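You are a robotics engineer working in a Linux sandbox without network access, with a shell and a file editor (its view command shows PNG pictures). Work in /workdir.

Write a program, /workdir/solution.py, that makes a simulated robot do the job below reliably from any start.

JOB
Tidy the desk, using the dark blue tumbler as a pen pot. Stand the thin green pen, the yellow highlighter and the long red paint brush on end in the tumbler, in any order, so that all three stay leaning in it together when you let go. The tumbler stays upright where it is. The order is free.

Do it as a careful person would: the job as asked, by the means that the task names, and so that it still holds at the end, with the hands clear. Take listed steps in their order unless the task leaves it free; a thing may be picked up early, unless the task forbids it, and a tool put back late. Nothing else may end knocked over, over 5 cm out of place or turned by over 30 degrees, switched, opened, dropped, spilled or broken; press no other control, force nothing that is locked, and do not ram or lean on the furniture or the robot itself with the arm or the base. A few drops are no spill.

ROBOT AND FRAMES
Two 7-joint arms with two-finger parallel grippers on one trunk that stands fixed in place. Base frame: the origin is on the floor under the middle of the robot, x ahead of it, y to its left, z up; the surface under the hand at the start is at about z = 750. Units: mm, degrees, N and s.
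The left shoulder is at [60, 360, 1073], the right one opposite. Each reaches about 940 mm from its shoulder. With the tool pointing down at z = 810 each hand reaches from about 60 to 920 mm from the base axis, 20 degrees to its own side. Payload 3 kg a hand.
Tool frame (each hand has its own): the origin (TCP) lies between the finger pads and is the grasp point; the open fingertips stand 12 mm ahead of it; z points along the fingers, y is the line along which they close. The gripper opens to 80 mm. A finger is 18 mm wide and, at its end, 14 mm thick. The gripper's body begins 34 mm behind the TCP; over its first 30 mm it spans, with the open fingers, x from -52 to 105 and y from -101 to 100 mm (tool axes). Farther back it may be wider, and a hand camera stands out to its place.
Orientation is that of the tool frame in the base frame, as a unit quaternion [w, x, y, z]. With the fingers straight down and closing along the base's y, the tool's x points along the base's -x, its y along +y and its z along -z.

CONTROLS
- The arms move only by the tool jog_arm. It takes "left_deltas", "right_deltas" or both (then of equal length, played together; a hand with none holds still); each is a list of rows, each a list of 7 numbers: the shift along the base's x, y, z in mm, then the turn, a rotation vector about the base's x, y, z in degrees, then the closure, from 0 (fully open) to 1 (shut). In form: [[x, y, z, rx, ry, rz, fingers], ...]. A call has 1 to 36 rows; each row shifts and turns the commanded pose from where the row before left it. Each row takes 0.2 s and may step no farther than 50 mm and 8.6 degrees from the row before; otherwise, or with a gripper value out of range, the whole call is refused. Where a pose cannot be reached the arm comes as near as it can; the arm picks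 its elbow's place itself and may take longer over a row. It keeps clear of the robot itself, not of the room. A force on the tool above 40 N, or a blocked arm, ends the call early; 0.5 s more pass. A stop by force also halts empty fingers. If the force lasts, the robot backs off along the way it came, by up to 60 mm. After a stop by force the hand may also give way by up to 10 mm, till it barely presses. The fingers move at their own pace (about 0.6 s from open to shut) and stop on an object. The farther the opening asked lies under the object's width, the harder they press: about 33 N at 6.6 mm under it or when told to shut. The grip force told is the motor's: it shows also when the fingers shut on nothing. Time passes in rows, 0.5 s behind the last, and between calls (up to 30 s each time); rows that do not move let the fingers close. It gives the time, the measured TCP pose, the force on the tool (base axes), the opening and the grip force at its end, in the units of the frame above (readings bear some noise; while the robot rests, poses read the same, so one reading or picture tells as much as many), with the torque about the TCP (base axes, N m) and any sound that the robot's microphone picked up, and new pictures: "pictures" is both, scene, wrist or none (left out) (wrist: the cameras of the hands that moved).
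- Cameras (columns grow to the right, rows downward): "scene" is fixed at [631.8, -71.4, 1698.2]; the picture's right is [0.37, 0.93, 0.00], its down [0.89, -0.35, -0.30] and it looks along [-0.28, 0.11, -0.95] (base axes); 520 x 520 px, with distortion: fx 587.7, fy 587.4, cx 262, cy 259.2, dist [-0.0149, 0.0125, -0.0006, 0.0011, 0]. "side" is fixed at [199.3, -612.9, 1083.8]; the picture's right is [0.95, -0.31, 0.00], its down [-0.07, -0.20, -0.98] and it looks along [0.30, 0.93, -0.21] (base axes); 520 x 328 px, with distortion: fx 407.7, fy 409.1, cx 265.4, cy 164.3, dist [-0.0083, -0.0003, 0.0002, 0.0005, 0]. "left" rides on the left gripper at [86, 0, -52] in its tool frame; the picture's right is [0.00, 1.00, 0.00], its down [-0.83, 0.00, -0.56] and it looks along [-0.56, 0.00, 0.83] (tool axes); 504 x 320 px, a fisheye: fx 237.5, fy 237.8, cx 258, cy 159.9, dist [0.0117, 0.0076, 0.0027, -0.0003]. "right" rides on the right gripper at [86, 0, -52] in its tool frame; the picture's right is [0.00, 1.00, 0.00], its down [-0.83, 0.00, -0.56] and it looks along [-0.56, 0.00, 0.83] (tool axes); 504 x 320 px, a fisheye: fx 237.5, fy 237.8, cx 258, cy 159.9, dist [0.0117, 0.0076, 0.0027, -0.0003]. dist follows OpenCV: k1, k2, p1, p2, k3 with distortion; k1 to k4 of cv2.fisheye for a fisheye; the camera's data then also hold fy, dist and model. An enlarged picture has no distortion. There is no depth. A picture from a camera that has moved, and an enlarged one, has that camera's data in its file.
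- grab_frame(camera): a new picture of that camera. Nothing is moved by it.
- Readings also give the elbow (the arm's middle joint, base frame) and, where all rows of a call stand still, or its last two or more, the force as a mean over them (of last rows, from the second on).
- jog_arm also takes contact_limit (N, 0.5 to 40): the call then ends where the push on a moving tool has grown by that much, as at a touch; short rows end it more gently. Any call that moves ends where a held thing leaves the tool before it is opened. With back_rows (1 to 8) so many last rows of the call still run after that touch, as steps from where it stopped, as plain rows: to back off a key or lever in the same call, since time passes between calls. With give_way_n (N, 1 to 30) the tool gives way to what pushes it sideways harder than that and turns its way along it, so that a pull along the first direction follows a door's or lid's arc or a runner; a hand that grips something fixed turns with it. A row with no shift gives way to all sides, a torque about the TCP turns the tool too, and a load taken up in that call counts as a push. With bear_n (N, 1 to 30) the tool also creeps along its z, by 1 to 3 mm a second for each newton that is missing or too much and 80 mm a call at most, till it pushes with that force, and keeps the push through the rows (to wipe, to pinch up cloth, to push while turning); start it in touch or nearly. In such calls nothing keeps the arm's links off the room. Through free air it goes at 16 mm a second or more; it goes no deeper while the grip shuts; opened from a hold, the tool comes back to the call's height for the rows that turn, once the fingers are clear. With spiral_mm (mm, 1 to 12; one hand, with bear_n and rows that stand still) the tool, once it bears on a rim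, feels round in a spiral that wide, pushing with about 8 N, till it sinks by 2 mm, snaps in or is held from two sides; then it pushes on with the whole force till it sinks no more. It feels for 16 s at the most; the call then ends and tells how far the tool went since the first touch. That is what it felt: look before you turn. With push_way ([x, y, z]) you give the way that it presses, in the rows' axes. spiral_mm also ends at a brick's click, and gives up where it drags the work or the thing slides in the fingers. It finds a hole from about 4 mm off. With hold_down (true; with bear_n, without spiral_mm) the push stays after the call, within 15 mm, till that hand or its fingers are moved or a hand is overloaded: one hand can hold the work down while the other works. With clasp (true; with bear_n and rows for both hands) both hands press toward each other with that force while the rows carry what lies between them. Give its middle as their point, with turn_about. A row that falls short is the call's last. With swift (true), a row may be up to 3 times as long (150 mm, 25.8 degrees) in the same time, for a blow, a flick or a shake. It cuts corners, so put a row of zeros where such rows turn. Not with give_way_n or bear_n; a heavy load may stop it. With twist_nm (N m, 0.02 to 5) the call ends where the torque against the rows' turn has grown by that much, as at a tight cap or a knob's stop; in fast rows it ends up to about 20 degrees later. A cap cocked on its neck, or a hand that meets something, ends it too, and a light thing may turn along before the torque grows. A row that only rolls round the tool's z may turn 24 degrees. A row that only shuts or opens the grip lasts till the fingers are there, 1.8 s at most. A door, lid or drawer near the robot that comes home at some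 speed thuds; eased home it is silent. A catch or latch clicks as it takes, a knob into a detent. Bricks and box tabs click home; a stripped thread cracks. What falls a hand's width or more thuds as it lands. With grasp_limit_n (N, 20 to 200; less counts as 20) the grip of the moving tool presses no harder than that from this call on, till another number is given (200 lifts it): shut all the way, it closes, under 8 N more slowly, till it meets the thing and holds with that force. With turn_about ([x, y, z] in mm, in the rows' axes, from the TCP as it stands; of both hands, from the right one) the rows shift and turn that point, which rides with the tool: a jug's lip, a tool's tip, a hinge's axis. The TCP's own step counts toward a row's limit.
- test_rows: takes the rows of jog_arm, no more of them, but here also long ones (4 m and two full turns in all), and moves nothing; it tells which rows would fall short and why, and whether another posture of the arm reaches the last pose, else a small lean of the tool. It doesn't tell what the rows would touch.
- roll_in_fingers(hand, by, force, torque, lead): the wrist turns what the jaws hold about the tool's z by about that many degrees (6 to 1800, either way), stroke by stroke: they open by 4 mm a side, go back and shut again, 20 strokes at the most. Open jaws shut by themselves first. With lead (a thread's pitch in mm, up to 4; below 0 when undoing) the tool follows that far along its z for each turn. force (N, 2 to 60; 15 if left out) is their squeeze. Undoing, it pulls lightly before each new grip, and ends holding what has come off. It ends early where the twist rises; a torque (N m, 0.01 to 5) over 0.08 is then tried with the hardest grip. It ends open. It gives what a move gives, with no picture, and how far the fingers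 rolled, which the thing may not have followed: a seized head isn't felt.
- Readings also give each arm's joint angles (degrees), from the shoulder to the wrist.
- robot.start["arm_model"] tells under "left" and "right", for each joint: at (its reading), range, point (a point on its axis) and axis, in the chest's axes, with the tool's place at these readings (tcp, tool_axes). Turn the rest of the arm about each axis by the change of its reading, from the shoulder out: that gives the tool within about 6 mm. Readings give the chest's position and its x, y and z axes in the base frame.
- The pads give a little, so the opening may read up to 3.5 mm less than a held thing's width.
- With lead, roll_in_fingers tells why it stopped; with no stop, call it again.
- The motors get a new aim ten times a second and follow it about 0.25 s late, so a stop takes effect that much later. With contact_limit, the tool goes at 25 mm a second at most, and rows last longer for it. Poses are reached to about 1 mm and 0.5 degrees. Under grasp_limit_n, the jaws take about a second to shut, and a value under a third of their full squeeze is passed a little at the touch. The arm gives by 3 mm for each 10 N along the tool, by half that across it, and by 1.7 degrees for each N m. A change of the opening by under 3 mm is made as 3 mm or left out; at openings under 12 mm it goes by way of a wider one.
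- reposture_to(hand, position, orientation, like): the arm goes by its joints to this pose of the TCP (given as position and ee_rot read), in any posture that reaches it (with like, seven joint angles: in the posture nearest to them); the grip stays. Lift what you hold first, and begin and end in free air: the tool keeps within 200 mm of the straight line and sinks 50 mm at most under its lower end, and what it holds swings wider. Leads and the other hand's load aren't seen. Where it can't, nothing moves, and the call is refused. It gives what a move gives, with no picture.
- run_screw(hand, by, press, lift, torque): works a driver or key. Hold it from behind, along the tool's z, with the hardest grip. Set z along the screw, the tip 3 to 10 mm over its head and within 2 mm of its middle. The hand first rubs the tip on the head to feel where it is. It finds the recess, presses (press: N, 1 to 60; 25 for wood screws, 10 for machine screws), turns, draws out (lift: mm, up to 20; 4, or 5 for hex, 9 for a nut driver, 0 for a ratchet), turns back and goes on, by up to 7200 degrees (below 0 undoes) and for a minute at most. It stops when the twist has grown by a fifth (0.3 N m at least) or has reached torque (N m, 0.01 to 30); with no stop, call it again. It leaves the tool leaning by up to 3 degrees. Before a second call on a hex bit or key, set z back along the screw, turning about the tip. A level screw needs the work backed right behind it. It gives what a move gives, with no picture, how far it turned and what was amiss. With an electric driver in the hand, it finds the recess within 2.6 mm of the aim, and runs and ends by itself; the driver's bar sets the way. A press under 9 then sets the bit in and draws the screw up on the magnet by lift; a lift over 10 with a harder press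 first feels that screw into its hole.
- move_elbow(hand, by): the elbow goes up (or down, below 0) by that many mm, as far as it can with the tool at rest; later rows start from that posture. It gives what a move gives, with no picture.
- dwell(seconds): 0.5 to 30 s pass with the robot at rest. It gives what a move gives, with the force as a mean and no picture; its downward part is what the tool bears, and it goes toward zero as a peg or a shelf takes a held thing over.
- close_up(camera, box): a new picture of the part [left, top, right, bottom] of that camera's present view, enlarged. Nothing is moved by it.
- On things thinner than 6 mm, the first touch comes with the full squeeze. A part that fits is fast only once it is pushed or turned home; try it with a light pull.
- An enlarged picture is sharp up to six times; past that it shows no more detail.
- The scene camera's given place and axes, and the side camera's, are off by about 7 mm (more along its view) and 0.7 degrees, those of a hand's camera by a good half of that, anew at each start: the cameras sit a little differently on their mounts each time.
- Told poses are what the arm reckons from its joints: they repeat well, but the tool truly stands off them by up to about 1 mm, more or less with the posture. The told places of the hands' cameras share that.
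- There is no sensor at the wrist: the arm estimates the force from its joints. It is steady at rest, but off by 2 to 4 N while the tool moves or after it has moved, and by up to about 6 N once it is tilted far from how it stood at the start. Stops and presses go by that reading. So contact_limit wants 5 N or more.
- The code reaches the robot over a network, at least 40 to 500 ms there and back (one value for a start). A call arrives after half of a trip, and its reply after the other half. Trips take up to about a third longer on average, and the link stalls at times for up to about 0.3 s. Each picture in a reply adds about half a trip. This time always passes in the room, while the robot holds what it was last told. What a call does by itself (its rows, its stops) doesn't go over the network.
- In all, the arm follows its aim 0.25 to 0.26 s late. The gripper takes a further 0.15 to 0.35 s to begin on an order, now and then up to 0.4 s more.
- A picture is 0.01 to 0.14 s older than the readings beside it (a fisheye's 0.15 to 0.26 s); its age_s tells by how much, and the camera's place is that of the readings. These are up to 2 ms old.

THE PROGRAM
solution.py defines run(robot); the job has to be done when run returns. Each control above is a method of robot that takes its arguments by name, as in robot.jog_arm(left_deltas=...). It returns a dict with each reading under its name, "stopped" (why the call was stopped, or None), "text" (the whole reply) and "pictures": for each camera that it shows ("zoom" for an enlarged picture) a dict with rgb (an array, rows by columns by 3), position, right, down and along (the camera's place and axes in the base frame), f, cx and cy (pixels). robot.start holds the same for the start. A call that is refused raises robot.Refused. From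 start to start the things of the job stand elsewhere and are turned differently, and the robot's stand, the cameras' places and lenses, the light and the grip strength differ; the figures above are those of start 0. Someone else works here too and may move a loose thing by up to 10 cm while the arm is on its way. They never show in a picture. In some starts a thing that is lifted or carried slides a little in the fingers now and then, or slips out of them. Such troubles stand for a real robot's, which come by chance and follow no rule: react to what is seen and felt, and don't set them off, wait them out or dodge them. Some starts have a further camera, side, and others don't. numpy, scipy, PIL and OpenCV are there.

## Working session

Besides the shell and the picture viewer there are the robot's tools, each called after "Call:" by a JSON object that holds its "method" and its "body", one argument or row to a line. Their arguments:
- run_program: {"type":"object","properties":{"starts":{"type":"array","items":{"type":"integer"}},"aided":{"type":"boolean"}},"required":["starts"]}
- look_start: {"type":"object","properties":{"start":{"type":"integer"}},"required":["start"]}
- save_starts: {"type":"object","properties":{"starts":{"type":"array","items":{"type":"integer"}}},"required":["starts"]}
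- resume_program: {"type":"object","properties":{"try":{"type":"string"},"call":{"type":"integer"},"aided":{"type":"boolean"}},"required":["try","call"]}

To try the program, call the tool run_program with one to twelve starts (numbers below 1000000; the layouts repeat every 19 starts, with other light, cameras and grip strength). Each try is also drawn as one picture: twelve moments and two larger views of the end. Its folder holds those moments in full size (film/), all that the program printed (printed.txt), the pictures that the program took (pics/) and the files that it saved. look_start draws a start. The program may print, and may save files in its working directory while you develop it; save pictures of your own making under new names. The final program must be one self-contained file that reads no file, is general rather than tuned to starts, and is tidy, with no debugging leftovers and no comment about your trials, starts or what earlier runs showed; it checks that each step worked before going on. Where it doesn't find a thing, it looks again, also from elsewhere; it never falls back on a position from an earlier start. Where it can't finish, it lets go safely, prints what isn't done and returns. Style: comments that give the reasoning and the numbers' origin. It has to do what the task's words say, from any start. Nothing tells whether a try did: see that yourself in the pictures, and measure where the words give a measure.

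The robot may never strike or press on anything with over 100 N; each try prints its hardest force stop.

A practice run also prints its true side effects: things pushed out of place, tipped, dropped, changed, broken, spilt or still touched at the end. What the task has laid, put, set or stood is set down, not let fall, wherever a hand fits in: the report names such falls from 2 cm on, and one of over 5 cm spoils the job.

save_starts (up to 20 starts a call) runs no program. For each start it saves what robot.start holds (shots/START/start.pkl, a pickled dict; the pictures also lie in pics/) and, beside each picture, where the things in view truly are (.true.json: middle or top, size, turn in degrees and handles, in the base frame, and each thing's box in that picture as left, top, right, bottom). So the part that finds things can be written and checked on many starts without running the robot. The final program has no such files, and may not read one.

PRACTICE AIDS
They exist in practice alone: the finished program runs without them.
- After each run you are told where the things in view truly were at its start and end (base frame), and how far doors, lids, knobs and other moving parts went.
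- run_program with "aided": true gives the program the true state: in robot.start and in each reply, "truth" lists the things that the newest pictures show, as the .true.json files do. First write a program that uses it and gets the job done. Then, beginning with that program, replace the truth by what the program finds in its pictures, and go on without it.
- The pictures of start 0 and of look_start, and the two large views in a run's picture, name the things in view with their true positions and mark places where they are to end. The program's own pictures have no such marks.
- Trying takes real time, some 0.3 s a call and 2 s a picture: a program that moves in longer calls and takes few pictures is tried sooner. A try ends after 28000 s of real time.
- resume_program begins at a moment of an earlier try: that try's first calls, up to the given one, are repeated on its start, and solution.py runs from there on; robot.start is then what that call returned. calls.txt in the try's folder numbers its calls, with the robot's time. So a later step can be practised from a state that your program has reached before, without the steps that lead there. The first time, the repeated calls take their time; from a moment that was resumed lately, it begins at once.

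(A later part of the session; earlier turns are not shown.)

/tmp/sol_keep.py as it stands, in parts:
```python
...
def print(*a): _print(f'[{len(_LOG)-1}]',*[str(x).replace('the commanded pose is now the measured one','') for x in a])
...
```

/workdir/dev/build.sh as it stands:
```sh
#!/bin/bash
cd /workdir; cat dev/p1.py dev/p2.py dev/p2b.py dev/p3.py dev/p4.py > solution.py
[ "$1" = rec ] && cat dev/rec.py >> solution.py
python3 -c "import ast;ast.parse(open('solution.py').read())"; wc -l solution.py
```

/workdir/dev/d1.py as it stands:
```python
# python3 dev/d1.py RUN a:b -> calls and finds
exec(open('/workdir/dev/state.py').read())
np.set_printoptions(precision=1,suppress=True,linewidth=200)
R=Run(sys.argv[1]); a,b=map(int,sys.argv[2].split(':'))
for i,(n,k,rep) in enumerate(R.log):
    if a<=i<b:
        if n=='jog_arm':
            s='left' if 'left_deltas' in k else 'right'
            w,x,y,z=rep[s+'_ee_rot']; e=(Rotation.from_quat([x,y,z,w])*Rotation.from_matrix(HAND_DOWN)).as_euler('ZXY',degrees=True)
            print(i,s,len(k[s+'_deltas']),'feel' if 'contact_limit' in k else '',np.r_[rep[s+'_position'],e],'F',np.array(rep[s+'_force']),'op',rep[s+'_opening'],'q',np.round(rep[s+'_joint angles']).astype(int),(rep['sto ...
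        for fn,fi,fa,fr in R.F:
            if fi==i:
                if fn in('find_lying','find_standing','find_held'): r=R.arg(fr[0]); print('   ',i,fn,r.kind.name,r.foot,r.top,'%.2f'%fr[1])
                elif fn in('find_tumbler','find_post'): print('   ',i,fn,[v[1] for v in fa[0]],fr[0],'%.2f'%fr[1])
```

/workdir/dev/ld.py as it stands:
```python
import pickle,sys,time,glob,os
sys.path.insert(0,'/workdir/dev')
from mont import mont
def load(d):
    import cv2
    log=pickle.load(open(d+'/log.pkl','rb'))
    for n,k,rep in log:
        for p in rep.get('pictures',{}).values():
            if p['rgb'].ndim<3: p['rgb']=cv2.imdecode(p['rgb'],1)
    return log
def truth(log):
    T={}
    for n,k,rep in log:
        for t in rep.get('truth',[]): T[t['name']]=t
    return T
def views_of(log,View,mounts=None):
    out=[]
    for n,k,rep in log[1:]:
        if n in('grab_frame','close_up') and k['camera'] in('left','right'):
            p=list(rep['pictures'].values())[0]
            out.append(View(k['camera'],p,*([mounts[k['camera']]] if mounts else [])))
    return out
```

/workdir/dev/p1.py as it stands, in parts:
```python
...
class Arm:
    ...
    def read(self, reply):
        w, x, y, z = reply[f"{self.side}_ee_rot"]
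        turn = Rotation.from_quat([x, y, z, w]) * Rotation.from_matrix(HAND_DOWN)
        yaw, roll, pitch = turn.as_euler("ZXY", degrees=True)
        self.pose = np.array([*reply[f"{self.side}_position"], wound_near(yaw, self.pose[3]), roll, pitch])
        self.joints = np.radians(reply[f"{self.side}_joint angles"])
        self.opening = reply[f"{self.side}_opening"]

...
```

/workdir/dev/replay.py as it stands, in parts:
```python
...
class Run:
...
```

```bash
cd /workdir; export OMP_NUM_THREADS=1; (timeout 570 python3 dev/mock.py 0 0:19 > /tmp/m0.txt 2>&1 &) ; timeout 570 python3 dev/mock.py 2 200:216 > /tmp/m2.txt 2>&1; sleep 5; grep 'RESULT\|!!\|Stopped' /tmp/m0.txt /tmp/m2.txt
```

```text
/tmp/m0.txt:RESULT 0 OK errands 3 shifts 0 bad 0 calls 181 cpu 13
/tmp/m0.txt:RESULT 1 OK errands 3 shifts 0 bad 0 calls 182 cpu 19
/tmp/m0.txt:RESULT 2 OK errands 3 shifts 0 bad 0 calls 182 cpu 13
/tmp/m0.txt:RESULT 3 OK errands 4 shifts 1 bad 0 calls 215 cpu 21
/tmp/m0.txt:RESULT 4 OK errands 4 shifts 1 bad 0 calls 213 cpu 17
/tmp/m0.txt:RESULT 5 OK errands 4 shifts 1 bad 0 calls 214 cpu 18
/tmp/m0.txt:RESULT 6 OK errands 4 shifts 1 bad 0 calls 213 cpu 18
/tmp/m0.txt:RESULT 7 OK errands 3 shifts 0 bad 0 calls 181 cpu 13
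/tmp/m0.txt:RESULT 8 OK errands 3 shifts 0 bad 0 calls 180 cpu 17
/tmp/m0.txt:RESULT 9 OK errands 5 shifts 2 bad 0 calls 248 cpu 33
/tmp/m0.txt:RESULT 10 OK errands 3 shifts 0 bad 0 calls 182 cpu 21
/tmp/m0.txt:RESULT 11 OK errands 3 shifts 0 bad 0 calls 183 cpu 11
/tmp/m0.txt:RESULT 12 OK errands 3 shifts 0 bad 0 calls 181 cpu 16
/tmp/m0.txt:!! left hand hits by 9 at [  97.  233. 1108.] from the tumbler
/tmp/m0.txt:RESULT 13 OK errands 3 shifts 0 bad 1 calls 181 cpu 8
/tmp/m0.txt:RESULT 14 OK errands 3 shifts 0 bad 0 calls 183 cpu 17
/tmp/m0.txt:RESULT 15 OK errands 4 shifts 1 bad 0 calls 212 cpu 25
/tmp/m0.txt:RESULT 16 OK errands 3 shifts 0 bad 0 calls 181 cpu 16
/tmp/m0.txt:!! left hand hits by 2 at [ -76.  286. 1156.] from the tumbler
/tmp/m0.txt:RESULT 17 OK errands 3 shifts 0 bad 1 calls 184 cpu 16
/tmp/m0.txt:RESULT 18 OK errands 4 shifts 1 bad 0 calls 216 cpu 28
/tmp/m2.txt:RESULT 200 OK errands 6 shifts 1 bad 0 calls 271 cpu 33
/tmp/m2.txt:RESULT 201 OK errands 4 shifts 0 bad 0 calls 200 cpu 12
/tmp/m2.txt:RESULT 202 OK errands 5 shifts 0 bad 0 calls 240 cpu 47
/tmp/m2.txt:!! left hand hits by 9 at [ 117.  203. 1108.] from the tumbler
/tmp/m2.txt:RESULT 203 OK errands 7 shifts 1 bad 1 calls 307 cpu 26
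/tmp/m2.txt:RESULT 204 OK errands 3 shifts 0 bad 0 calls 182 cpu 21
/tmp/m2.txt:RESULT 205 OK errands 5 shifts 0 bad 0 calls 240 cpu 26
/tmp/m2.txt:RESULT 206 OK errands 5 shifts 1 bad 0 calls 246 cpu 23
/tmp/m2.txt:!! left hand hits by 2 at [ -76.  286. 1156.] from the tumbler
/tmp/m2.txt:RESULT 207 OK errands 5 shifts 1 bad 1 calls 244 cpu 35
/tmp/m2.txt:RESULT 208 OK errands 6 shifts 2 bad 0 calls 265 cpu 39
/tmp/m2.txt:RESULT 209 OK errands 5 shifts 0 bad 0 calls 239 cpu 19
/tmp/m2.txt:RESULT 210 OK errands 4 shifts 0 bad 0 calls 202 cpu 27
/tmp/m2.txt:RESULT 211 OK errands 4 shifts 0 bad 0 calls 218 cpu 23
/tmp/m2.txt:RESULT 212 OK errands 3 shifts 0 bad 0 calls 183 cpu 15
/tmp/m2.txt:RESULT 213 OK errands 9 shifts 3 bad 0 calls 377 cpu 68
/tmp/m2.txt:RESULT 214 OK errands 7 shifts 2 bad 0 calls 302 cpu 86
/tmp/m2.txt:RESULT 215 OK errands 5 shifts 2 bad 0 calls 239 cpu 38
```

```bash
cd /workdir; dev/build.sh rec
```

```text
1488 solution.py
```

Call:
{"method": "run_program", "body": {
  "starts": [1900,1901,1903,1904,1905,1907,1908,1909]
}}

```text
start 1900: the program ran to its end; ended at 332 s after 203 calls; force stops 0; side effects: none; picture: runs/013_start1900/film.png
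truly, at the start (base frame, mm): pen middle [409.0, -28.0, 755.0], turned -72.0 degrees; travel tumbler middle [638.0, 39.0, 808.0], turned -101.0 degrees; highlighter middle [455.0, 135.0, 758.0], turned -7.0 degrees; paint brush middle [422.0, 180.0, 756.0], turned 0.0 degrees; lower boom arm middle [700.0, -156.0, 1029.0], turned to -0.0 degrees (shut -25.0, open 20.0); boom swivel middle [700.0, -165.0, 806.0], turned to -0.0 degrees (shut -20.0, open 75.0); microphone middle [700.0, 547.0, 1174.0], turned to -0.0 degrees (shut -35.0, open 35.0); knotted sock middle [699.0, -161.0, 780.0]; upper boom arm middle [698.0, 132.0, 1251.0], turned to -0.0 degrees (shut -20.0, open 45.0); computer mouse middle [515.0, 462.0, 773.0], turned -82.0 degrees; knotted sock middle [613.0, -177.0, 696.0]
truly, at the end (base frame, mm): pen middle [624.0, 40.0, 818.0], turned -69.0 degrees; travel tumbler middle [638.0, 39.0, 808.0], turned -101.0 degrees; highlighter middle [642.0, 47.0, 814.0], turned -120.0 degrees; paint brush middle [633.0, 18.0, 841.0], turned -142.0 degrees; lower boom arm middle [700.0, -156.0, 1029.0], turned to -0.0 degrees (shut -25.0, open 20.0); mouse wheel middle [545.0, 466.0, 784.0], turned to 0.0 degrees (shut 0.0, open 360.0); computer mouse middle [515.0, 462.0, 773.0], turned -82.0 degrees; microphone middle [700.0, 547.0, 1174.0], turned to -0.0 degrees (shut -35.0, open 35.0); black keyboard mute key middle [500.0, 622.0, 774.0], slid to -0.0 (shut 0.0, open 4.0); black keyboard number pad enter key middle [519.0, 622.0, 774.0], slid to -0.0 (shut 0.0, open 4.0); black keyboard calc key middle [538.0, 623.0, 774.0], slid to -0.0 (shut 0.0, open 4.0); black keyboard number pad dot key middle [500.0, 641.0, 774.0], slid to -0.0 (shut 0.0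, open 4.0); upper boom arm middle [698.0, 132.0, 1251.0], turned to -0.0 degrees (shut -20.0, open 45.0); boom swivel middle [700.0, -165.0, 806.0], turned to -0.0 degrees (shut -20.0, open 75.0); black keyboard number pad three key middle [519.0, 641.0, 774.0], slid to -0.0 (shut 0.0, open 4.0); black keyboard plus key middle [557.0, 623.0, 774.0], slid to -0.0 (shut 0.0, open 4.0)
truly, parts that move: lower boom arm turns from -25 (shut) to 20 (open) degrees: -0 at the start, -0 to -0 on the way, -0 at the end; boom swivel turns from -20 (shut) to 75 (open) degrees: -0 at the start, -0 to -0 on the way, -0 at the end; microphone turns from -35 (shut) to 35 (open) degrees: -0 at the start, -0 to -0 on the way, -0 at the end; upper boom arm turns from -20 (shut) to 45 (open) degrees: -0 at the start, -0 to -0 on the way, -0 at the end; black keyboard mute key slides from 0 (shut) to 4 (open) mm: -0 at the start, -0 to -0 on the way, -0 at the end; black keyboard number pad enter key slides from 0 (shut) to 4 (open) mm: -0 at the start, -0 to -0 on the way, -0 at the end; black keyboard calc key slides from 0 (shut) to 4 (open) mm: -0 at the start, -0 to -0 on the way, -0 at the end; black keyboard number pad dot key slides from 0 (shut) to 4 (open) mm: -0 at the start, -0 to -0 on the way, -0 at the end
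[47] Fetching the highlighter: the highlighter is not where it was seen
[203] Done: all three stand in the tumbler.
cpu 37.1

start 1901: the program ran to its end; ended at 747 s after 369 calls; force stops 0; side effects: none; picture: runs/013_start1901/film.png
truly, at the start (base frame, mm): pen middle [459.0, -73.0, 755.0], turned -59.0 degrees; travel tumbler middle [554.0, 163.0, 808.0], turned 71.0 degrees; highlighter middle [350.0, 24.0, 758.0], turned -69.0 degrees; paint brush middle [367.0, 200.0, 756.0], turned 172.0 degrees; microphone middle [650.0, 497.0, 1174.0], turned to -0.0 degrees (shut -35.0, open 35.0); upper boom arm middle [648.0, 82.0, 1251.0], turned to -0.0 degrees (shut -20.0, open 45.0); lower boom arm middle [650.0, -206.0, 1029.0], turned to -0.0 degrees (shut -25.0, open 20.0); computer mouse middle [465.0, 412.0, 773.0], turned -82.0 degrees; black keyboard plus key middle [507.0, 573.0, 774.0], slid to -0.0 (shut 0.0, open 4.0); black keyboard calc key middle [488.0, 573.0, 774.0], slid to -0.0 (shut 0.0, open 4.0); black keyboard number pad minus key middle [526.0, 574.0, 774.0], slid to -0.0 (shut 0.0, open 4.0); black keyboard number pad enter key middle [469.0, 572.0, 774.0], slid to -0.0 (shut 0.0, open 4.0); black keyboard rec key middle [545.0, 574.0, 774.0], slid to -0.0 (shut 0.0, open 4.0); black keyboard mute key middle [450.0, 572.0, 774.0], slid to -0.0 (shut 0.0, open 4.0); black keyboard number pad nine key middle [506.0, 592.0, 774.0], slid to -0.0 (shut 0.0, open 4.0); black keyboard number pad six key middle [487.0, 592.0, 774.0], slid to -0.0 (shut 0.0, open 4.0)
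truly, at the end (base frame, mm): pen middle [551.0, 173.0, 818.0], turned -126.0 degrees; travel tumbler middle [554.0, 163.0, 808.0], turned 71.0 degrees; highlighter middle [558.0, 153.0, 814.0], turned -65.0 degrees; paint brush middle [576.0, 151.0, 843.0], turned -73.0 degrees; lower boom arm middle [650.0, -206.0, 1029.0], turned to -0.0 degrees (shut -25.0, open 20.0); microphone middle [650.0, 497.0, 1174.0], turned to -0.0 degrees (shut -35.0, open 35.0); mouse wheel middle [495.0, 416.0, 784.0], turned to -0.0 degrees (shut 0.0, open 360.0); computer mouse middle [465.0, 412.0, 773.0], turned -82.0 degrees; black keyboard mute key middle [450.0, 572.0, 774.0], slid to -0.0 (shut 0.0, open 4.0); black keyboard number pad enter key middle [469.0, 572.0, 774.0], slid to -0.0 (shut 0.0, open 4.0); boom swivel middle [650.0, -215.0, 806.0], turned to -0.0 degrees (shut -20.0, open 75.0); black keyboard calc key middle [488.0, 573.0, 774.0], slid to -0.0 (shut 0.0, open 4.0); black keyboard number pad dot key middle [449.0, 591.0, 774.0], slid to -0.0 (shut 0.0, open 4.0); black keyboard plus key middle [507.0, 573.0, 774.0], slid to -0.0 (shut 0.0, open 4.0); black keyboard number pad three key middle [468.0, 591.0, 774.0], slid to -0.0 (shut 0.0, open 4.0); black keyboard number pad minus key middle [526.0, 574.0, 774.0], slid to -0.0 (shut 0.0, open 4.0)
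truly, parts that move: microphone turns from -35 (shut) to 35 (open) degrees: -0 at the start, -0 to -0 on the way, -0 at the end; upper boom arm turns from -20 (shut) to 45 (open) degrees: -0 at the start, -0 to -0 on the way, -0 at the end; lower boom arm turns from -25 (shut) to 20 (open) degrees: -0 at the start, -0 to -0 on the way, -0 at the end; black keyboard plus key slides from 0 (shut) to 4 (open) mm: -0 at the start, -0 to -0 on the way, -0 at the end; black keyboard calc key slides from 0 (shut) to 4 (open) mm: -0 at the start, -0 to -0 on the way, -0 at the end; black keyboard number pad minus key slides from 0 (shut) to 4 (open) mm: -0 at the start, -0 to -0 on the way, -0 at the end; black keyboard number pad enter key slides from 0 (shut) to 4 (open) mm: -0 at the start, -0 to -0 on the way, -0 at the end; black keyboard rec key slides from 0 (shut) to 4 (open) mm: -0 at the start, -0 to -0 on the way, -0 at the end
[94] Fetching the pen: the pen is not where it was seen
[106] shifting pen [527.  -2.] -64
[203] Fetching the paint brush: stopped in row 4 (right hand): the held thing left the tool; 
[236]    [236 t=474.9] heard: thud
[236] Fetching the paint brush: stopped in row 16 (right hand): the held thing left the tool; 
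[248] shifting paint brush [359. 221.] 111
[304] Fetching the paint brush: stopped in row 10 (left hand): the held thing left the tool; 
[369] Done: all three stand in the tumbler.
cpu 113.8

start 1903: the program ran to its end; ended at 201 s after 113 calls; force stops 0; side effects: none; picture: runs/013_start1903/film.png
truly, at the start (base frame, mm): pen middle [374.0, -125.0, 755.0], turned 88.0 degrees; travel tumbler middle [471.0, 17.0, 808.0], turned 76.0 degrees; highlighter middle [351.0, 70.0, 758.0], turned -162.0 degrees; paint brush middle [372.0, 130.0, 756.0], turned 0.0 degrees; lower boom arm middle [650.0, -206.0, 1029.0], turned to -0.0 degrees (shut -25.0, open 20.0); upper boom arm middle [648.0, 82.0, 1251.0], turned to -0.0 degrees (shut -20.0, open 45.0); microphone middle [650.0, 497.0, 1174.0], turned to -0.0 degrees (shut -35.0, open 35.0); boom swivel middle [650.0, -215.0, 806.0], turned to -0.0 degrees (shut -20.0, open 75.0); knotted sock middle [649.0, -211.0, 780.0]; computer mouse middle [465.0, 412.0, 773.0], turned -82.0 degrees; studio speaker middle [888.0, 45.0, 930.0], turned -115.0 degrees
truly, at the end (base frame, mm): pen middle [374.0, -125.0, 755.0], turned 88.0 degrees; travel tumbler middle [471.0, 17.0, 808.0], turned 76.0 degrees; highlighter middle [475.0, 9.0, 814.0], turned -56.0 degrees; paint brush middle [372.0, 130.0, 756.0], turned 0.0 degrees; microphone middle [650.0, 497.0, 1174.0], turned to -0.0 degrees (shut -35.0, open 35.0); lower boom arm middle [650.0, -206.0, 1029.0], turned to -0.0 degrees (shut -25.0, open 20.0); mouse wheel middle [495.0, 416.0, 784.0], turned to 0.0 degrees (shut 0.0, open 360.0); computer mouse middle [465.0, 412.0, 773.0], turned -82.0 degrees; boom swivel middle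 [650.0, -215.0, 806.0], turned to -0.0 degrees (shut -20.0, open 75.0); knotted sock middle [649.0, -211.0, 780.0]; knotted sock middle [563.0, -227.0, 696.0]; black keyboard mute key middle [450.0, 572.0, 774.0], slid to -0.0 (shut 0.0, open 4.0); black keyboard number pad enter key middle [469.0, 572.0, 774.0], slid to -0.0 (shut 0.0, open 4.0); black keyboard calc key middle [488.0, 573.0, 774.0], slid to -0.0 (shut 0.0, open 4.0); black keyboard number pad dot key middle [450.0, 591.0, 774.0], slid to -0.0 (shut 0.0, open 4.0); black keyboard plus key middle [507.0, 573.0, 774.0], slid to -0.0 (shut 0.0, open 4.0)
truly, parts that move: lower boom arm turns from -25 (shut) to 20 (open) degrees: -0 at the start, -0 to -0 on the way, -0 at the end; upper boom arm turns from -20 (shut) to 45 (open) degrees: -0 at the start, -0 to -0 on the way, -0 at the end; microphone turns from -35 (shut) to 35 (open) degrees: -0 at the start, -0 to -0 on the way, -0 at the end; boom swivel turns from -20 (shut) to 75 (open) degrees: -0 at the start, -0 to -0 on the way, -0 at the end; black keyboard mute key slides from 0 (shut) to 4 (open) mm: -0 at the start, -0 to -0 on the way, -0 at the end; black keyboard number pad enter key slides from 0 (shut) to 4 (open) mm: -0 at the start, -0 to -0 on the way, -0 at the end; black keyboard calc key slides from 0 (shut) to 4 (open) mm: -0 at the start, -0 to -0 on the way, -0 at the end; black keyboard number pad dot key slides from 0 (shut) to 4 (open) mm: -0 at the start, -0 to -0 on the way, -0 at the end
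[47] Fetching the highlighter: the highlighter is not where it was seen
[110] Fetching the pen: the right hand fell short of its aim
[112] Stopped: row 1 steps farther than a row can; nothing moved
[112] Not done; not seen standing in the tumbler: pen, paint brush
cpu 24.2

start 1904: the program ran to its end; ended at 513 s after 305 calls; force stops 0; side effects: none; picture: runs/013_start1904/film.png
truly, at the start (base frame, mm): pen middle [352.0, -6.0, 755.0], turned -121.0 degrees; travel tumbler middle [523.0, 51.0, 808.0], turned 140.0 degrees; highlighter middle [537.0, -72.0, 758.0], turned 145.0 degrees; paint brush middle [372.0, 130.0, 756.0], turned 0.0 degrees; upper boom arm middle [648.0, 82.0, 1251.0], turned to -0.0 degrees (shut -20.0, open 45.0); lower boom arm middle [650.0, -206.0, 1029.0], turned to -0.0 degrees (shut -25.0, open 20.0); microphone middle [650.0, 497.0, 1174.0], turned to -0.0 degrees (shut -35.0, open 35.0); boom swivel middle [650.0, -215.0, 806.0], turned to -0.0 degrees (shut -20.0, open 75.0); knotted sock middle [649.0, -211.0, 780.0]; knotted sock middle [563.0, -227.0, 696.0]; leather wallet middle [663.0, 113.0, 757.0]; mouse wheel middle [495.0, 416.0, 784.0], turned to 0.0 degrees (shut 0.0, open 360.0); studio speaker middle [888.0, 45.0, 930.0], turned -115.0 degrees; computer mouse middle [465.0, 412.0, 773.0], turned -82.0 degrees
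truly, at the end (base frame, mm): pen middle [510.0, 52.0, 818.0], turned -67.0 degrees; travel tumbler middle [523.0, 51.0, 808.0], turned 140.0 degrees; highlighter middle [527.0, 59.0, 814.0], turned 65.0 degrees; paint brush middle [531.0, 53.0, 844.0], turned 99.0 degrees; lower boom arm middle [650.0, -206.0, 1029.0], turned to -0.0 degrees (shut -25.0, open 20.0); microphone middle [650.0, 497.0, 1174.0], turned to -0.0 degrees (shut -35.0, open 35.0); mouse wheel middle [495.0, 416.0, 784.0], turned to 0.0 degrees (shut 0.0, open 360.0); computer mouse middle [465.0, 412.0, 773.0], turned -82.0 degrees; black keyboard mute key middle [450.0, 572.0, 774.0], slid to -0.0 (shut 0.0, open 4.0); black keyboard number pad enter key middle [469.0, 572.0, 774.0], slid to -0.0 (shut 0.0, open 4.0); boom swivel middle [650.0, -215.0, 806.0], turned to -0.0 degrees (shut -20.0, open 75.0); black keyboard calc key middle [488.0, 573.0, 774.0], slid to -0.0 (shut 0.0, open 4.0); black keyboard number pad dot key middle [450.0, 591.0, 774.0], slid to -0.0 (shut 0.0, open 4.0); black keyboard plus key middle [507.0, 573.0, 774.0], slid to -0.0 (shut 0.0, open 4.0); black keyboard number pad three key middle [469.0, 591.0, 774.0], slid to -0.0 (shut 0.0, open 4.0); black keyboard number pad minus key middle [526.0, 574.0, 774.0], slid to -0.0 (shut 0.0, open 4.0)
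truly, parts that move: upper boom arm turns from -20 (shut) to 45 (open) degrees: -0 at the start, -0 to -0 on the way, -0 at the end; lower boom arm turns from -25 (shut) to 20 (open) degrees: -0 at the start, -0 to -0 on the way, -0 at the end; microphone turns from -35 (shut) to 35 (open) degrees: -0 at the start, -0 to -0 on the way, -0 at the end; boom swivel turns from -20 (shut) to 75 (open) degrees: -0 at the start, -0 to -0 on the way, -0 at the end; mouse wheel turns from 0 (shut) to 360 (open) degrees: 0 at the start, 0 to 0 on the way, 0 at the end; black keyboard mute key slides from 0 (shut) to 4 (open) mm: -0 at the start, -0 to -0 on the way, -0 at the end; black keyboard number pad enter key slides from 0 (shut) to 4 (open) mm: -0 at the start, -0 to -0 on the way, -0 at the end; black keyboard calc key slides from 0 (shut) to 4 (open) mm: -0 at the start, -0 to -0 on the way, -0 at the end
[38] shifting highlighter [537. -73.] 145
[134] shifting pen [354.  -8.] -122
[239] Fetching the paint brush: no way into the tumbler with the paint brush held as it is
[305] Done: all three stand in the tumbler.
cpu 90.0

start 1905: the program ran to its end; ended at 358 s after 215 calls; force stops 0; side effects: none; picture: runs/013_start1905/film.png
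truly, at the start (base frame, mm): pen middle [385.0, 187.0, 755.0], turned 6.0 degrees; travel tumbler middle [529.0, 173.0, 808.0], turned 89.0 degrees; highlighter middle [583.0, -25.0, 758.0], turned -157.0 degrees; paint brush middle [440.0, 74.0, 756.0], turned -4.0 degrees; microphone middle [650.0, 497.0, 1174.0], turned to -0.0 degrees (shut -35.0, open 35.0); lower boom arm middle [650.0, -206.0, 1029.0], turned to -0.0 degrees (shut -25.0, open 20.0); upper boom arm middle [648.0, 82.0, 1251.0], turned to -0.0 degrees (shut -20.0, open 45.0); computer mouse middle [465.0, 412.0, 773.0], turned -82.0 degrees; boom swivel middle [650.0, -215.0, 806.0], turned to -0.0 degrees (shut -20.0, open 75.0); knotted sock middle [649.0, -211.0, 780.0]; black keyboard rec key middle [545.0, 574.0, 774.0], slid to -0.0 (shut 0.0, open 4.0); black keyboard number pad minus key middle [526.0, 574.0, 774.0], slid to -0.0 (shut 0.0, open 4.0); black keyboard plus key middle [507.0, 573.0, 774.0], slid to -0.0 (shut 0.0, open 4.0); leather wallet middle [663.0, 114.0, 757.0]; black keyboard calc key middle [488.0, 573.0, 774.0], slid to -0.0 (shut 0.0, open 4.0); black keyboard number pad enter key middle [469.0, 572.0, 774.0], slid to -0.0 (shut 0.0, open 4.0)
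truly, at the end (base frame, mm): pen middle [532.0, 192.0, 822.0], turned -136.0 degrees; travel tumbler middle [529.0, 173.0, 808.0], turned 89.0 degrees; highlighter middle [537.0, 159.0, 815.0], turned -69.0 degrees; paint brush middle [531.0, 187.0, 843.0], turned 58.0 degrees; lower boom arm middle [650.0, -206.0, 1029.0], turned to -0.0 degrees (shut -25.0, open 20.0); microphone middle [650.0, 497.0, 1174.0], turned to -0.0 degrees (shut -35.0, open 35.0); mouse wheel middle [495.0, 416.0, 784.0], turned to 0.0 degrees (shut 0.0, open 360.0); computer mouse middle [465.0, 412.0, 773.0], turned -82.0 degrees; black keyboard mute key middle [450.0, 572.0, 774.0], slid to -0.0 (shut 0.0, open 4.0); black keyboard number pad enter key middle [469.0, 572.0, 774.0], slid to -0.0 (shut 0.0, open 4.0); boom swivel middle [650.0, -215.0, 806.0], turned to -0.0 degrees (shut -20.0, open 75.0); black keyboard calc key middle [488.0, 573.0, 774.0], slid to -0.0 (shut 0.0, open 4.0); black keyboard number pad dot key middle [449.0, 591.0, 774.0], slid to -0.0 (shut 0.0, open 4.0); black keyboard plus key middle [507.0, 573.0, 774.0], slid to -0.0 (shut 0.0, open 4.0); black keyboard number pad three key middle [468.0, 591.0, 774.0], slid to -0.0 (shut 0.0, open 4.0); black keyboard number pad minus key middle [526.0, 574.0, 774.0], slid to -0.0 (shut 0.0, open 4.0)
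truly, parts that move: microphone turns from -35 (shut) to 35 (open) degrees: -0 at the start, -0 to -0 on the way, -0 at the end; lower boom arm turns from -25 (shut) to 20 (open) degrees: -0 at the start, -0 to -0 on the way, -0 at the end; upper boom arm turns from -20 (shut) to 45 (open) degrees: -0 at the start, -0 to -0 on the way, -0 at the end; boom swivel turns from -20 (shut) to 75 (open) degrees: -0 at the start, -0 to -0 on the way, -0 at the end; black keyboard rec key slides from 0 (shut) to 4 (open) mm: -0 at the start, -0 to -0 on the way, -0 at the end; black keyboard number pad minus key slides from 0 (shut) to 4 (open) mm: -0 at the start, -0 to -0 on the way, -0 at the end; black keyboard plus key slides from 0 (shut) to 4 (open) mm: -0 at the start, -0 to -0 on the way, -0 at the end; black keyboard calc key slides from 0 (shut) to 4 (open) mm: -0 at the start, -0 to -0 on the way, -0 at the end
[134] shifting paint brush [441.  72.] -4
[215] Done: all three stand in the tumbler.
cpu 47.6

start 1907: the program ran to its end; ended at 568 s after 274 calls; force stops 0; side effects: none; picture: runs/013_start1907/film.png
truly, at the start (base frame, mm): pen middle [492.0, 89.0, 755.0], turned -9.0 degrees; travel tumbler middle [547.0, 234.0, 808.0], turned -85.0 degrees; highlighter middle [491.0, -68.0, 758.0], turned 4.0 degrees; paint brush middle [372.0, 180.0, 756.0], turned 0.0 degrees; microphone middle [650.0, 547.0, 1174.0], turned to -0.0 degrees (shut -35.0, open 35.0); lower boom arm middle [650.0, -156.0, 1029.0], turned to -0.0 degrees (shut -25.0, open 20.0); upper boom arm middle [648.0, 132.0, 1251.0], turned to -0.0 degrees (shut -20.0, open 45.0); boom swivel middle [650.0, -165.0, 806.0], turned to -0.0 degrees (shut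 -20.0, open 75.0); computer mouse middle [465.0, 462.0, 773.0], turned -82.0 degrees; knotted sock middle [649.0, -161.0, 780.0]; black keyboard plus key middle [507.0, 623.0, 774.0], slid to -0.0 (shut 0.0, open 4.0); black keyboard calc key middle [488.0, 623.0, 774.0], slid to -0.0 (shut 0.0, open 4.0); black keyboard number pad minus key middle [526.0, 624.0, 774.0], slid to -0.0 (shut 0.0, open 4.0); black keyboard number pad enter key middle [469.0, 622.0, 774.0], slid to -0.0 (shut 0.0, open 4.0); black keyboard rec key middle [545.0, 624.0, 774.0], slid to -0.0 (shut 0.0, open 4.0); black keyboard mute key middle [450.0, 622.0, 774.0], slid to -0.0 (shut 0.0, open 4.0)
truly, at the end (base frame, mm): pen middle [542.0, 245.0, 818.0], turned -131.0 degrees; travel tumbler middle [547.0, 234.0, 808.0], turned -85.0 degrees; highlighter middle [556.0, 229.0, 814.0], turned 135.0 degrees; paint brush middle [527.0, 242.0, 841.0], turned 122.0 degrees; lower boom arm middle [650.0, -156.0, 1029.0], turned to -0.0 degrees (shut -25.0, open 20.0); microphone middle [650.0, 547.0, 1174.0], turned to -0.0 degrees (shut -35.0, open 35.0); mouse wheel middle [495.0, 466.0, 784.0], turned to 0.0 degrees (shut 0.0, open 360.0); computer mouse middle [465.0, 462.0, 773.0], turned -82.0 degrees; upper boom arm middle [648.0, 132.0, 1251.0], turned to -0.0 degrees (shut -20.0, open 45.0); boom swivel middle [650.0, -165.0, 806.0], turned to -0.0 degrees (shut -20.0, open 75.0); black keyboard mute key middle [450.0, 622.0, 774.0], slid to -0.0 (shut 0.0, open 4.0); black keyboard number pad enter key middle [469.0, 622.0, 774.0], slid to -0.0 (shut 0.0, open 4.0); black keyboard calc key middle [488.0, 623.0, 774.0], slid to -0.0 (shut 0.0, open 4.0); black keyboard plus key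 middle [507.0, 623.0, 774.0], slid to -0.0 (shut 0.0, open 4.0); black keyboard number pad dot key middle [449.0, 641.0, 774.0], slid to -0.0 (shut 0.0, open 4.0); knotted sock middle [649.0, -161.0, 780.0]
truly, parts that move: microphone turns from -35 (shut) to 35 (open) degrees: -0 at the start, -0 to -0 on the way, -0 at the end; lower boom arm turns from -25 (shut) to 20 (open) degrees: -0 at the start, -0 to -0 on the way, -0 at the end; upper boom arm turns from -20 (shut) to 45 (open) degrees: -0 at the start, -0 to -0 on the way, -0 at the end; boom swivel turns from -20 (shut) to 75 (open) degrees: -0 at the start, -0 to -0 on the way, -0 at the end; black keyboard plus key slides from 0 (shut) to 4 (open) mm: -0 at the start, -0 to -0 on the way, -0 at the end; black keyboard calc key slides from 0 (shut) to 4 (open) mm: -0 at the start, -0 to -0 on the way, -0 at the end; black keyboard number pad minus key slides from 0 (shut) to 4 (open) mm: -0 at the start, -0 to -0 on the way, -0 at the end; black keyboard number pad enter key slides from 0 (shut) to 4 (open) mm: -0 at the start, -0 to -0 on the way, -0 at the end
[54] Fetching the highlighter: stopped in row 4 (left hand): the held thing left the tool; 
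[135] Fetching the pen: stopped in row 4 (right hand): the held thing left the tool; 
[163] Fetching the pen: stopped in row 4 (right hand): the held thing left the tool; 
[274] Done: all three stand in the tumbler.
cpu 68.3

start 1908: the program ran to its end; ended at 475 s after 295 calls; force stops 0; side effects: none; picture: runs/013_start1908/film.png
truly, at the start (base frame, mm): pen middle [404.0, -22.0, 755.0], turned 114.0 degrees; travel tumbler middle [656.0, -53.0, 808.0], turned -112.0 degrees; highlighter middle [530.0, -97.0, 758.0], turned 124.0 degrees; paint brush middle [422.0, 80.0, 756.0], turned 0.0 degrees; lower boom arm middle [700.0, -256.0, 1029.0], turned to -0.0 degrees (shut -25.0, open 20.0); upper boom arm middle [698.0, 32.0, 1251.0], turned to -0.0 degrees (shut -20.0, open 45.0); microphone middle [700.0, 447.0, 1174.0], turned to -0.0 degrees (shut -35.0, open 35.0); computer mouse middle [515.0, 362.0, 773.0], turned -82.0 degrees; boom swivel middle [700.0, -265.0, 806.0], turned to -0.0 degrees (shut -20.0, open 75.0); knotted sock middle [699.0, -261.0, 780.0]; leather wallet middle [713.0, 63.0, 757.0]; knotted sock middle [613.0, -277.0, 696.0]
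truly, at the end (base frame, mm): pen middle [665.0, -54.0, 818.0], turned -127.0 degrees; travel tumbler middle [656.0, -53.0, 808.0], turned -112.0 degrees; highlighter middle [661.0, -41.0, 815.0], turned 69.0 degrees; paint brush middle [663.0, -72.0, 840.0], turned -37.0 degrees; lower boom arm middle [700.0, -256.0, 1029.0], turned to -0.0 degrees (shut -25.0, open 20.0); microphone middle [700.0, 447.0, 1174.0], turned to -0.0 degrees (shut -35.0, open 35.0); computer mouse middle [515.0, 362.0, 773.0], turned -82.0 degrees; black keyboard mute key middle [500.0, 522.0, 774.0], slid to -0.0 (shut 0.0, open 4.0); black keyboard number pad enter key middle [519.0, 522.0, 774.0], slid to -0.0 (shut 0.0, open 4.0); black keyboard number pad dot key middle [500.0, 541.0, 774.0], slid to -0.0 (shut 0.0, open 4.0); black keyboard calc key middle [538.0, 523.0, 774.0], slid to -0.0 (shut 0.0, open 4.0); black keyboard number pad three key middle [519.0, 541.0, 774.0], slid to -0.0 (shut 0.0, open 4.0); black keyboard number pad zero key middle [499.0, 560.0, 774.0], slid to -0.0 (shut 0.0, open 4.0); black keyboard plus key middle [557.0, 523.0, 774.0], slid to -0.0 (shut 0.0, open 4.0); black keyboard number pad six key middle [538.0, 542.0, 774.0], slid to -0.0 (shut 0.0, open 4.0); black keyboard number pad two key middle [518.0, 560.0, 774.0], slid to -0.0 (shut 0.0, open 4.0)
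truly, parts that move: lower boom arm turns from -25 (shut) to 20 (open) degrees: -0 at the start, -0 to -0 on the way, -0 at the end; upper boom arm turns from -20 (shut) to 45 (open) degrees: -0 at the start, -0 to -0 on the way, -0 at the end; microphone turns from -35 (shut) to 35 (open) degrees: -0 at the start, -0 to -0 on the way, -0 at the end; boom swivel turns from -20 (shut) to 75 (open) degrees: -0 at the start, -0 to -0 on the way, -0 at the end; black keyboard mute key slides from 0 (shut) to 4 (open) mm: -0 at the start, -0 to -0 on the way, -0 at the end; black keyboard number pad enter key slides from 0 (shut) to 4 (open) mm: -0 at the start, -0 to -0 on the way, -0 at the end; black keyboard number pad dot key slides from 0 (shut) to 4 (open) mm: -0 at the start, -0 to -0 on the way, -0 at the end; black keyboard calc key slides from 0 (shut) to 4 (open) mm: -0 at the start, -0 to -0 on the way, -0 at the end
[149] Fetching the paint brush: the paint brush is not where it was seen
[176] Fetching the paint brush: the paint brush is not where it was seen
[188] shifting paint brush [422.  80.] 0
[236] Fetching the paint brush: the paint brush is not where it was seen
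[295] Done: all three stand in the tumbler.
cpu 64.1

start 1909: the program ran to its end; ended at 413 s after 246 calls; force stops 0; side effects: none; picture: runs/013_start1909/film.png
truly, at the start (base frame, mm): pen middle [410.0, 95.0, 755.0], turned -127.0 degrees; travel tumbler middle [583.0, 121.0, 808.0], turned 92.0 degrees; highlighter middle [532.0, -64.0, 758.0], turned -28.0 degrees; paint brush middle [461.0, 203.0, 756.0], turned -5.0 degrees; lower boom arm middle [700.0, -206.0, 1029.0], turned to -0.0 degrees (shut -25.0, open 20.0); microphone middle [700.0, 497.0, 1174.0], turned to -0.0 degrees (shut -35.0, open 35.0); upper boom arm middle [698.0, 82.0, 1251.0], turned to -0.0 degrees (shut -20.0, open 45.0); boom swivel middle [700.0, -215.0, 806.0], turned to -0.0 degrees (shut -20.0, open 75.0); mouse wheel middle [545.0, 416.0, 784.0], turned to 0.0 degrees (shut 0.0, open 360.0); computer mouse middle [515.0, 412.0, 773.0], turned -82.0 degrees; knotted sock middle [699.0, -211.0, 780.0]; black keyboard number pad enter key middle [519.0, 572.0, 774.0], slid to -0.0 (shut 0.0, open 4.0); black keyboard mute key middle [500.0, 572.0, 774.0], slid to -0.0 (shut 0.0, open 4.0); black keyboard calc key middle [538.0, 573.0, 774.0], slid to -0.0 (shut 0.0, open 4.0); black keyboard plus key middle [557.0, 573.0, 774.0], slid to -0.0 (shut 0.0, open 4.0); black keyboard number pad minus key middle [576.0, 574.0, 774.0], slid to -0.0 (shut 0.0, open 4.0)
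truly, at the end (base frame, mm): pen middle [579.0, 127.0, 817.0], turned -85.0 degrees; travel tumbler middle [583.0, 121.0, 808.0], turned 92.0 degrees; highlighter middle [593.0, 130.0, 815.0], turned -120.0 degrees; paint brush middle [568.0, 133.0, 844.0], turned 79.0 degrees; lower boom arm middle [700.0, -206.0, 1029.0], turned to -0.0 degrees (shut -25.0, open 20.0); microphone middle [700.0, 497.0, 1174.0], turned to -0.0 degrees (shut -35.0, open 35.0); mouse wheel middle [545.0, 416.0, 784.0], turned to 0.0 degrees (shut 0.0, open 360.0); computer mouse middle [515.0, 412.0, 773.0], turned -82.0 degrees; black keyboard mute key middle [500.0, 572.0, 774.0], slid to -0.0 (shut 0.0, open 4.0); black keyboard number pad enter key middle [519.0, 572.0, 774.0], slid to -0.0 (shut 0.0, open 4.0); black keyboard number pad dot key middle [500.0, 591.0, 774.0], slid to -0.0 (shut 0.0, open 4.0); black keyboard calc key middle [538.0, 573.0, 774.0], slid to -0.0 (shut 0.0, open 4.0); black keyboard number pad three key middle [519.0, 591.0, 774.0], slid to -0.0 (shut 0.0, open 4.0); black keyboard plus key middle [557.0, 573.0, 774.0], slid to -0.0 (shut 0.0, open 4.0); black keyboard number pad zero key middle [499.0, 610.0, 774.0], slid to -0.0 (shut 0.0, open 4.0); black keyboard number pad six key middle [538.0, 592.0, 774.0], slid to -0.0 (shut 0.0, open 4.0)
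truly, parts that move: lower boom arm turns from -25 (shut) to 20 (open) degrees: -0 at the start, -0 to -0 on the way, -0 at the end; microphone turns from -35 (shut) to 35 (open) degrees: -0 at the start, -0 to -0 on the way, -0 at the end; upper boom arm turns from -20 (shut) to 45 (open) degrees: -0 at the start, -0 to -0 on the way, -0 at the end; boom swivel turns from -20 (shut) to 75 (open) degrees: -0 at the start, -0 to -0 on the way, -0 at the end; mouse wheel turns from 0 (shut) to 360 (open) degrees: 0 at the start, 0 to 0 on the way, 0 at the end; black keyboard number pad enter key slides from 0 (shut) to 4 (open) mm: -0 at the start, -0 to -0 on the way, -0 at the end; black keyboard mute key slides from 0 (shut) to 4 (open) mm: -0 at the start, -0 to -0 on the way, -0 at the end; black keyboard calc key slides from 0 (shut) to 4 (open) mm: -0 at the start, -0 to -0 on the way, -0 at the end
[96] shifting pen [412.  92.] -128
[177] shifting paint brush [462. 201.] -4
[186] Fetching the paint brush: the paint brush is not where it was seen
[246] Done: all three stand in the tumbler.
cpu 56.4
```

```bash
cd /workdir; export OMP_NUM_THREADS=1; python3 dev/d1.py runs/013_start1903 104:115 | cut -c1-200; python3 - <<'E'
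exec(open('/workdir/dev/replay.py').read())
R=Run('runs/013_start1903')
for i in (108,109,110,111,112):
    n,k,rep=R.log[i]; print(i,n); print(rep['text'][:700].split('left_position')[0]); 
    for kk,v in k.items(): print(kk,np.array(v)[[0,-1]] if 'deltas' in kk else v)
E
python3 dev/d1.py runs/013_start1908 130:245 | grep -v 'find_tumbler\|find_standing' | cut -c1-150 | grep 'brush\|feel'
```

```text
    107 find_tumbler [105, 107] [470.1  15.6] 0.67
    107 find_lying highlighter [ 600.4 -400.6  758.5] [ 602.5 -278.6  758.5] -0.19
    107 find_standing highlighter [469.   17.8 753. ] [485.2  -5.  871.7] 31.38
    107 find_lying pen [ 367.6 -198.   755. ] [376.9 -56.3 755. ] 0.73
    107 find_lying paint brush [280.  128.6 756. ] [463.  130.2 756. ] 1.22
108 right 1  [ 415.  -279.9 1085.2   79.1    0.1  -29.5] F [0.4 1.6 1. ] op 25.5 q [ 15 -39 -13 156  24  57 -88] 
109 right 36  [ 367.  -178.1 1059.4  -93.6   -0.1   40. ] F [-0.3  1.8  4.7] op 25.5 q [  79  -83  -68  164  -49   53 -209] 
110 right 7  [ 369.1 -177.6  993.3  -94.     0.1   39.9] F [-0.1  2.5  1.4] op 25.5 q [  79  -81  -82  167  -62   47 -209] 
111 right 1  [ 369.3 -177.8  993.4  -94.1    0.2   39.8] F [-0.2  2.2  1.2] op 25.5 q [  79  -81  -82  166  -62   47 -209] 
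112 right 36  [ 369.3 -177.8  993.4  -94.1    0.2   39.8] F [0.  2.3 1.1] op 25.5 q [  79  -81  -82  166  -62   47 -209] 
108 jog_arm
time_s: 190.0

right_deltas [[0.  0.  0.  0.  0.  0.  0.7]
 [0.  0.  0.  0.  0.  0.  0.7]]
109 jog_arm
time_s: 197.9

right_deltas [[  0.    0.    0.    0.    0.    0.    0.7]
 [  0.    0.  -26.3   0.    0.    0.    0.7]]
110 jog_arm
time_s: 199.2

right_deltas [[  1.9   0.1 -26.8  -0.1  -0.1  -0.2   0.7]
 [  0.    0.  -26.3   0.    0.    0.    0.7]]
111 jog_arm
time_s: 200.1

right_deltas [[0.  0.  0.  0.  0.  0.  0.7]
 [0.  0.  0.  0.  0.  0.  0.7]]
112 jog_arm
time_s: 201.1

right_deltas [[ -0.1  -0.  -23.7   0.    0.    0.1   0.7]
 [  1.4  -3.    0.    1.2   1.6  -5.5   0.7]]
    134 find_lying paint brush [332.   79.6 756. ] [515.   81.2 756. ] 1.05
    138 find_lying paint brush [330.   79.9 756. ] [513.   81.5 756. ] 0.82
140 left 18 feel [459.8  80.8 788.4   0.5   0.   39.7] F [ 2.2 -0.6 -1.6] op 27.7 q [ -1  42  31 111  -1  67  31] 
    142 find_lying paint brush [330.   80.1 756. ] [513.   81.7 756. ] 0.83
144 left 3 feel [459.4  81.1 774.6   0.4   0.2  40.2] F [ 1.6 -0.9 -1.3] op 27.7 q [  0  43  30 111  -2  67  31] 
145 left 19 feel [460.2  80.7 764.9   0.5  -0.1  39.7] F [ 2.3  0.2 -1.3] op 27.7 q [  0  44  30 110  -2  65  31] stopped in row 16 (left hand): the f
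    148 find_lying paint brush [474.   80.8 756. ] [291.  80. 756.] 0.76
    161 find_lying paint brush [332.   79.4 756. ] [515.  81. 756.] 1.22
    165 find_lying paint brush [330.   80.1 756. ] [513.   81.7 756. ] 0.84
167 left 18 feel [459.8  80.9 788.6   0.5   0.2  39.6] F [ 0.7  0.  -1.1] op 28.1 q [ -5  43  35 111  -5  68  34] 
    169 find_lying paint brush [331.   80.7 756. ] [514.   81.5 756. ] 0.84
171 left 3 feel [460.9  81.3 774.7   0.   -0.1  40.2] F [ 1.6 -0.8 -1.1] op 28.1 q [ -5  45  35 110  -6  67  33] 
172 left 19 feel [460.9  81.7 764.9   0.5   0.   39.8] F [ 2.1 -0.7 -0.4] op 28.1 q [ -5  47  35 110  -7  66  34] stopped in row 16 (left hand): the f
    175 find_lying paint brush [474.   81.4 756. ] [291.   79.8 756. ] 0.76
    188 find_lying paint brush [331.   79.7 756. ] [514.   80.5 756. ] 1.24
    192 find_lying paint brush [330.   80.9 756. ] [513.   81.7 756. ] 0.85
194 left 18 feel [421.6  81.7 786.1   0.2   0.    0. ] F [0.7 0.3 0.7] op 28.1 q [-87 -32 133 140  56  28  -2] 
    196 find_lying paint brush [332.   80.1 756. ] [515.   81.7 756. ] 0.82
198 left 4 feel [423.1  80.5 770.5   0.7  -0.1   0. ] F [ 0.8 -0.3  1.1] op 28.1 q [-90 -35 136 138  59  27  -3] 
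199 left 17 feel [423.6  79.8 762.2   0.3   0.2  -0.1] F [0.5 1.4 1.4] op 28.1 q [-91 -36 138 138  60  27  -4] stopped in row 14 (left hand): the forc
    202 find_lying paint brush [335.   79.7 756. ] [518.   82.1 756. ] 0.68
206 left 21 feel [489.7  64.7 772.4   0.3   0.1  -0. ] F [ 1.   0.4 -0.1] op 10.8 q [-96 -41 136 127  55  34  -2] 
207 left 18 feel [489.   64.  762.9  -0.1   0.1  -0.1] F [0.5 1.3 0. ] op 10.8 q [-97 -42 137 126  57  33  -4] stopped in row 17 (left hand): the forc
    221 find_lying paint brush [397.   63.9 756. ] [580.   64.7 756. ] 1.21
    225 find_lying paint brush [395.   64.2 756. ] [578.  65. 756.] 0.82
227 left 18 feel [525.3  64.6 788.6  -0.    0.4  40. ] F [ 1.2  0.1 -1.5] op 27.7 q [-3 53 35 94 -9 77 35] 
    229 find_lying paint brush [396.   64.2 756. ] [579.  65. 756.] 0.84
231 left 3 feel [526.3  65.7 774.2   0.4  -0.1  40.1] F [ 2.1  0.1 -1.8] op 27.7 q [-3 54 35 93 -9 76 35] 
232 left 18 feel [526.1  63.8 765.    0.   -0.1  40.1] F [ 2.6  0.6 -1.5] op 27.7 q [ -2  55  34  92 -10  76  34] stopped in row 16 (left hand): the f
    235 find_lying paint brush [536.   64.6 756. ] [353.   63.8 756. ] 0.76
```

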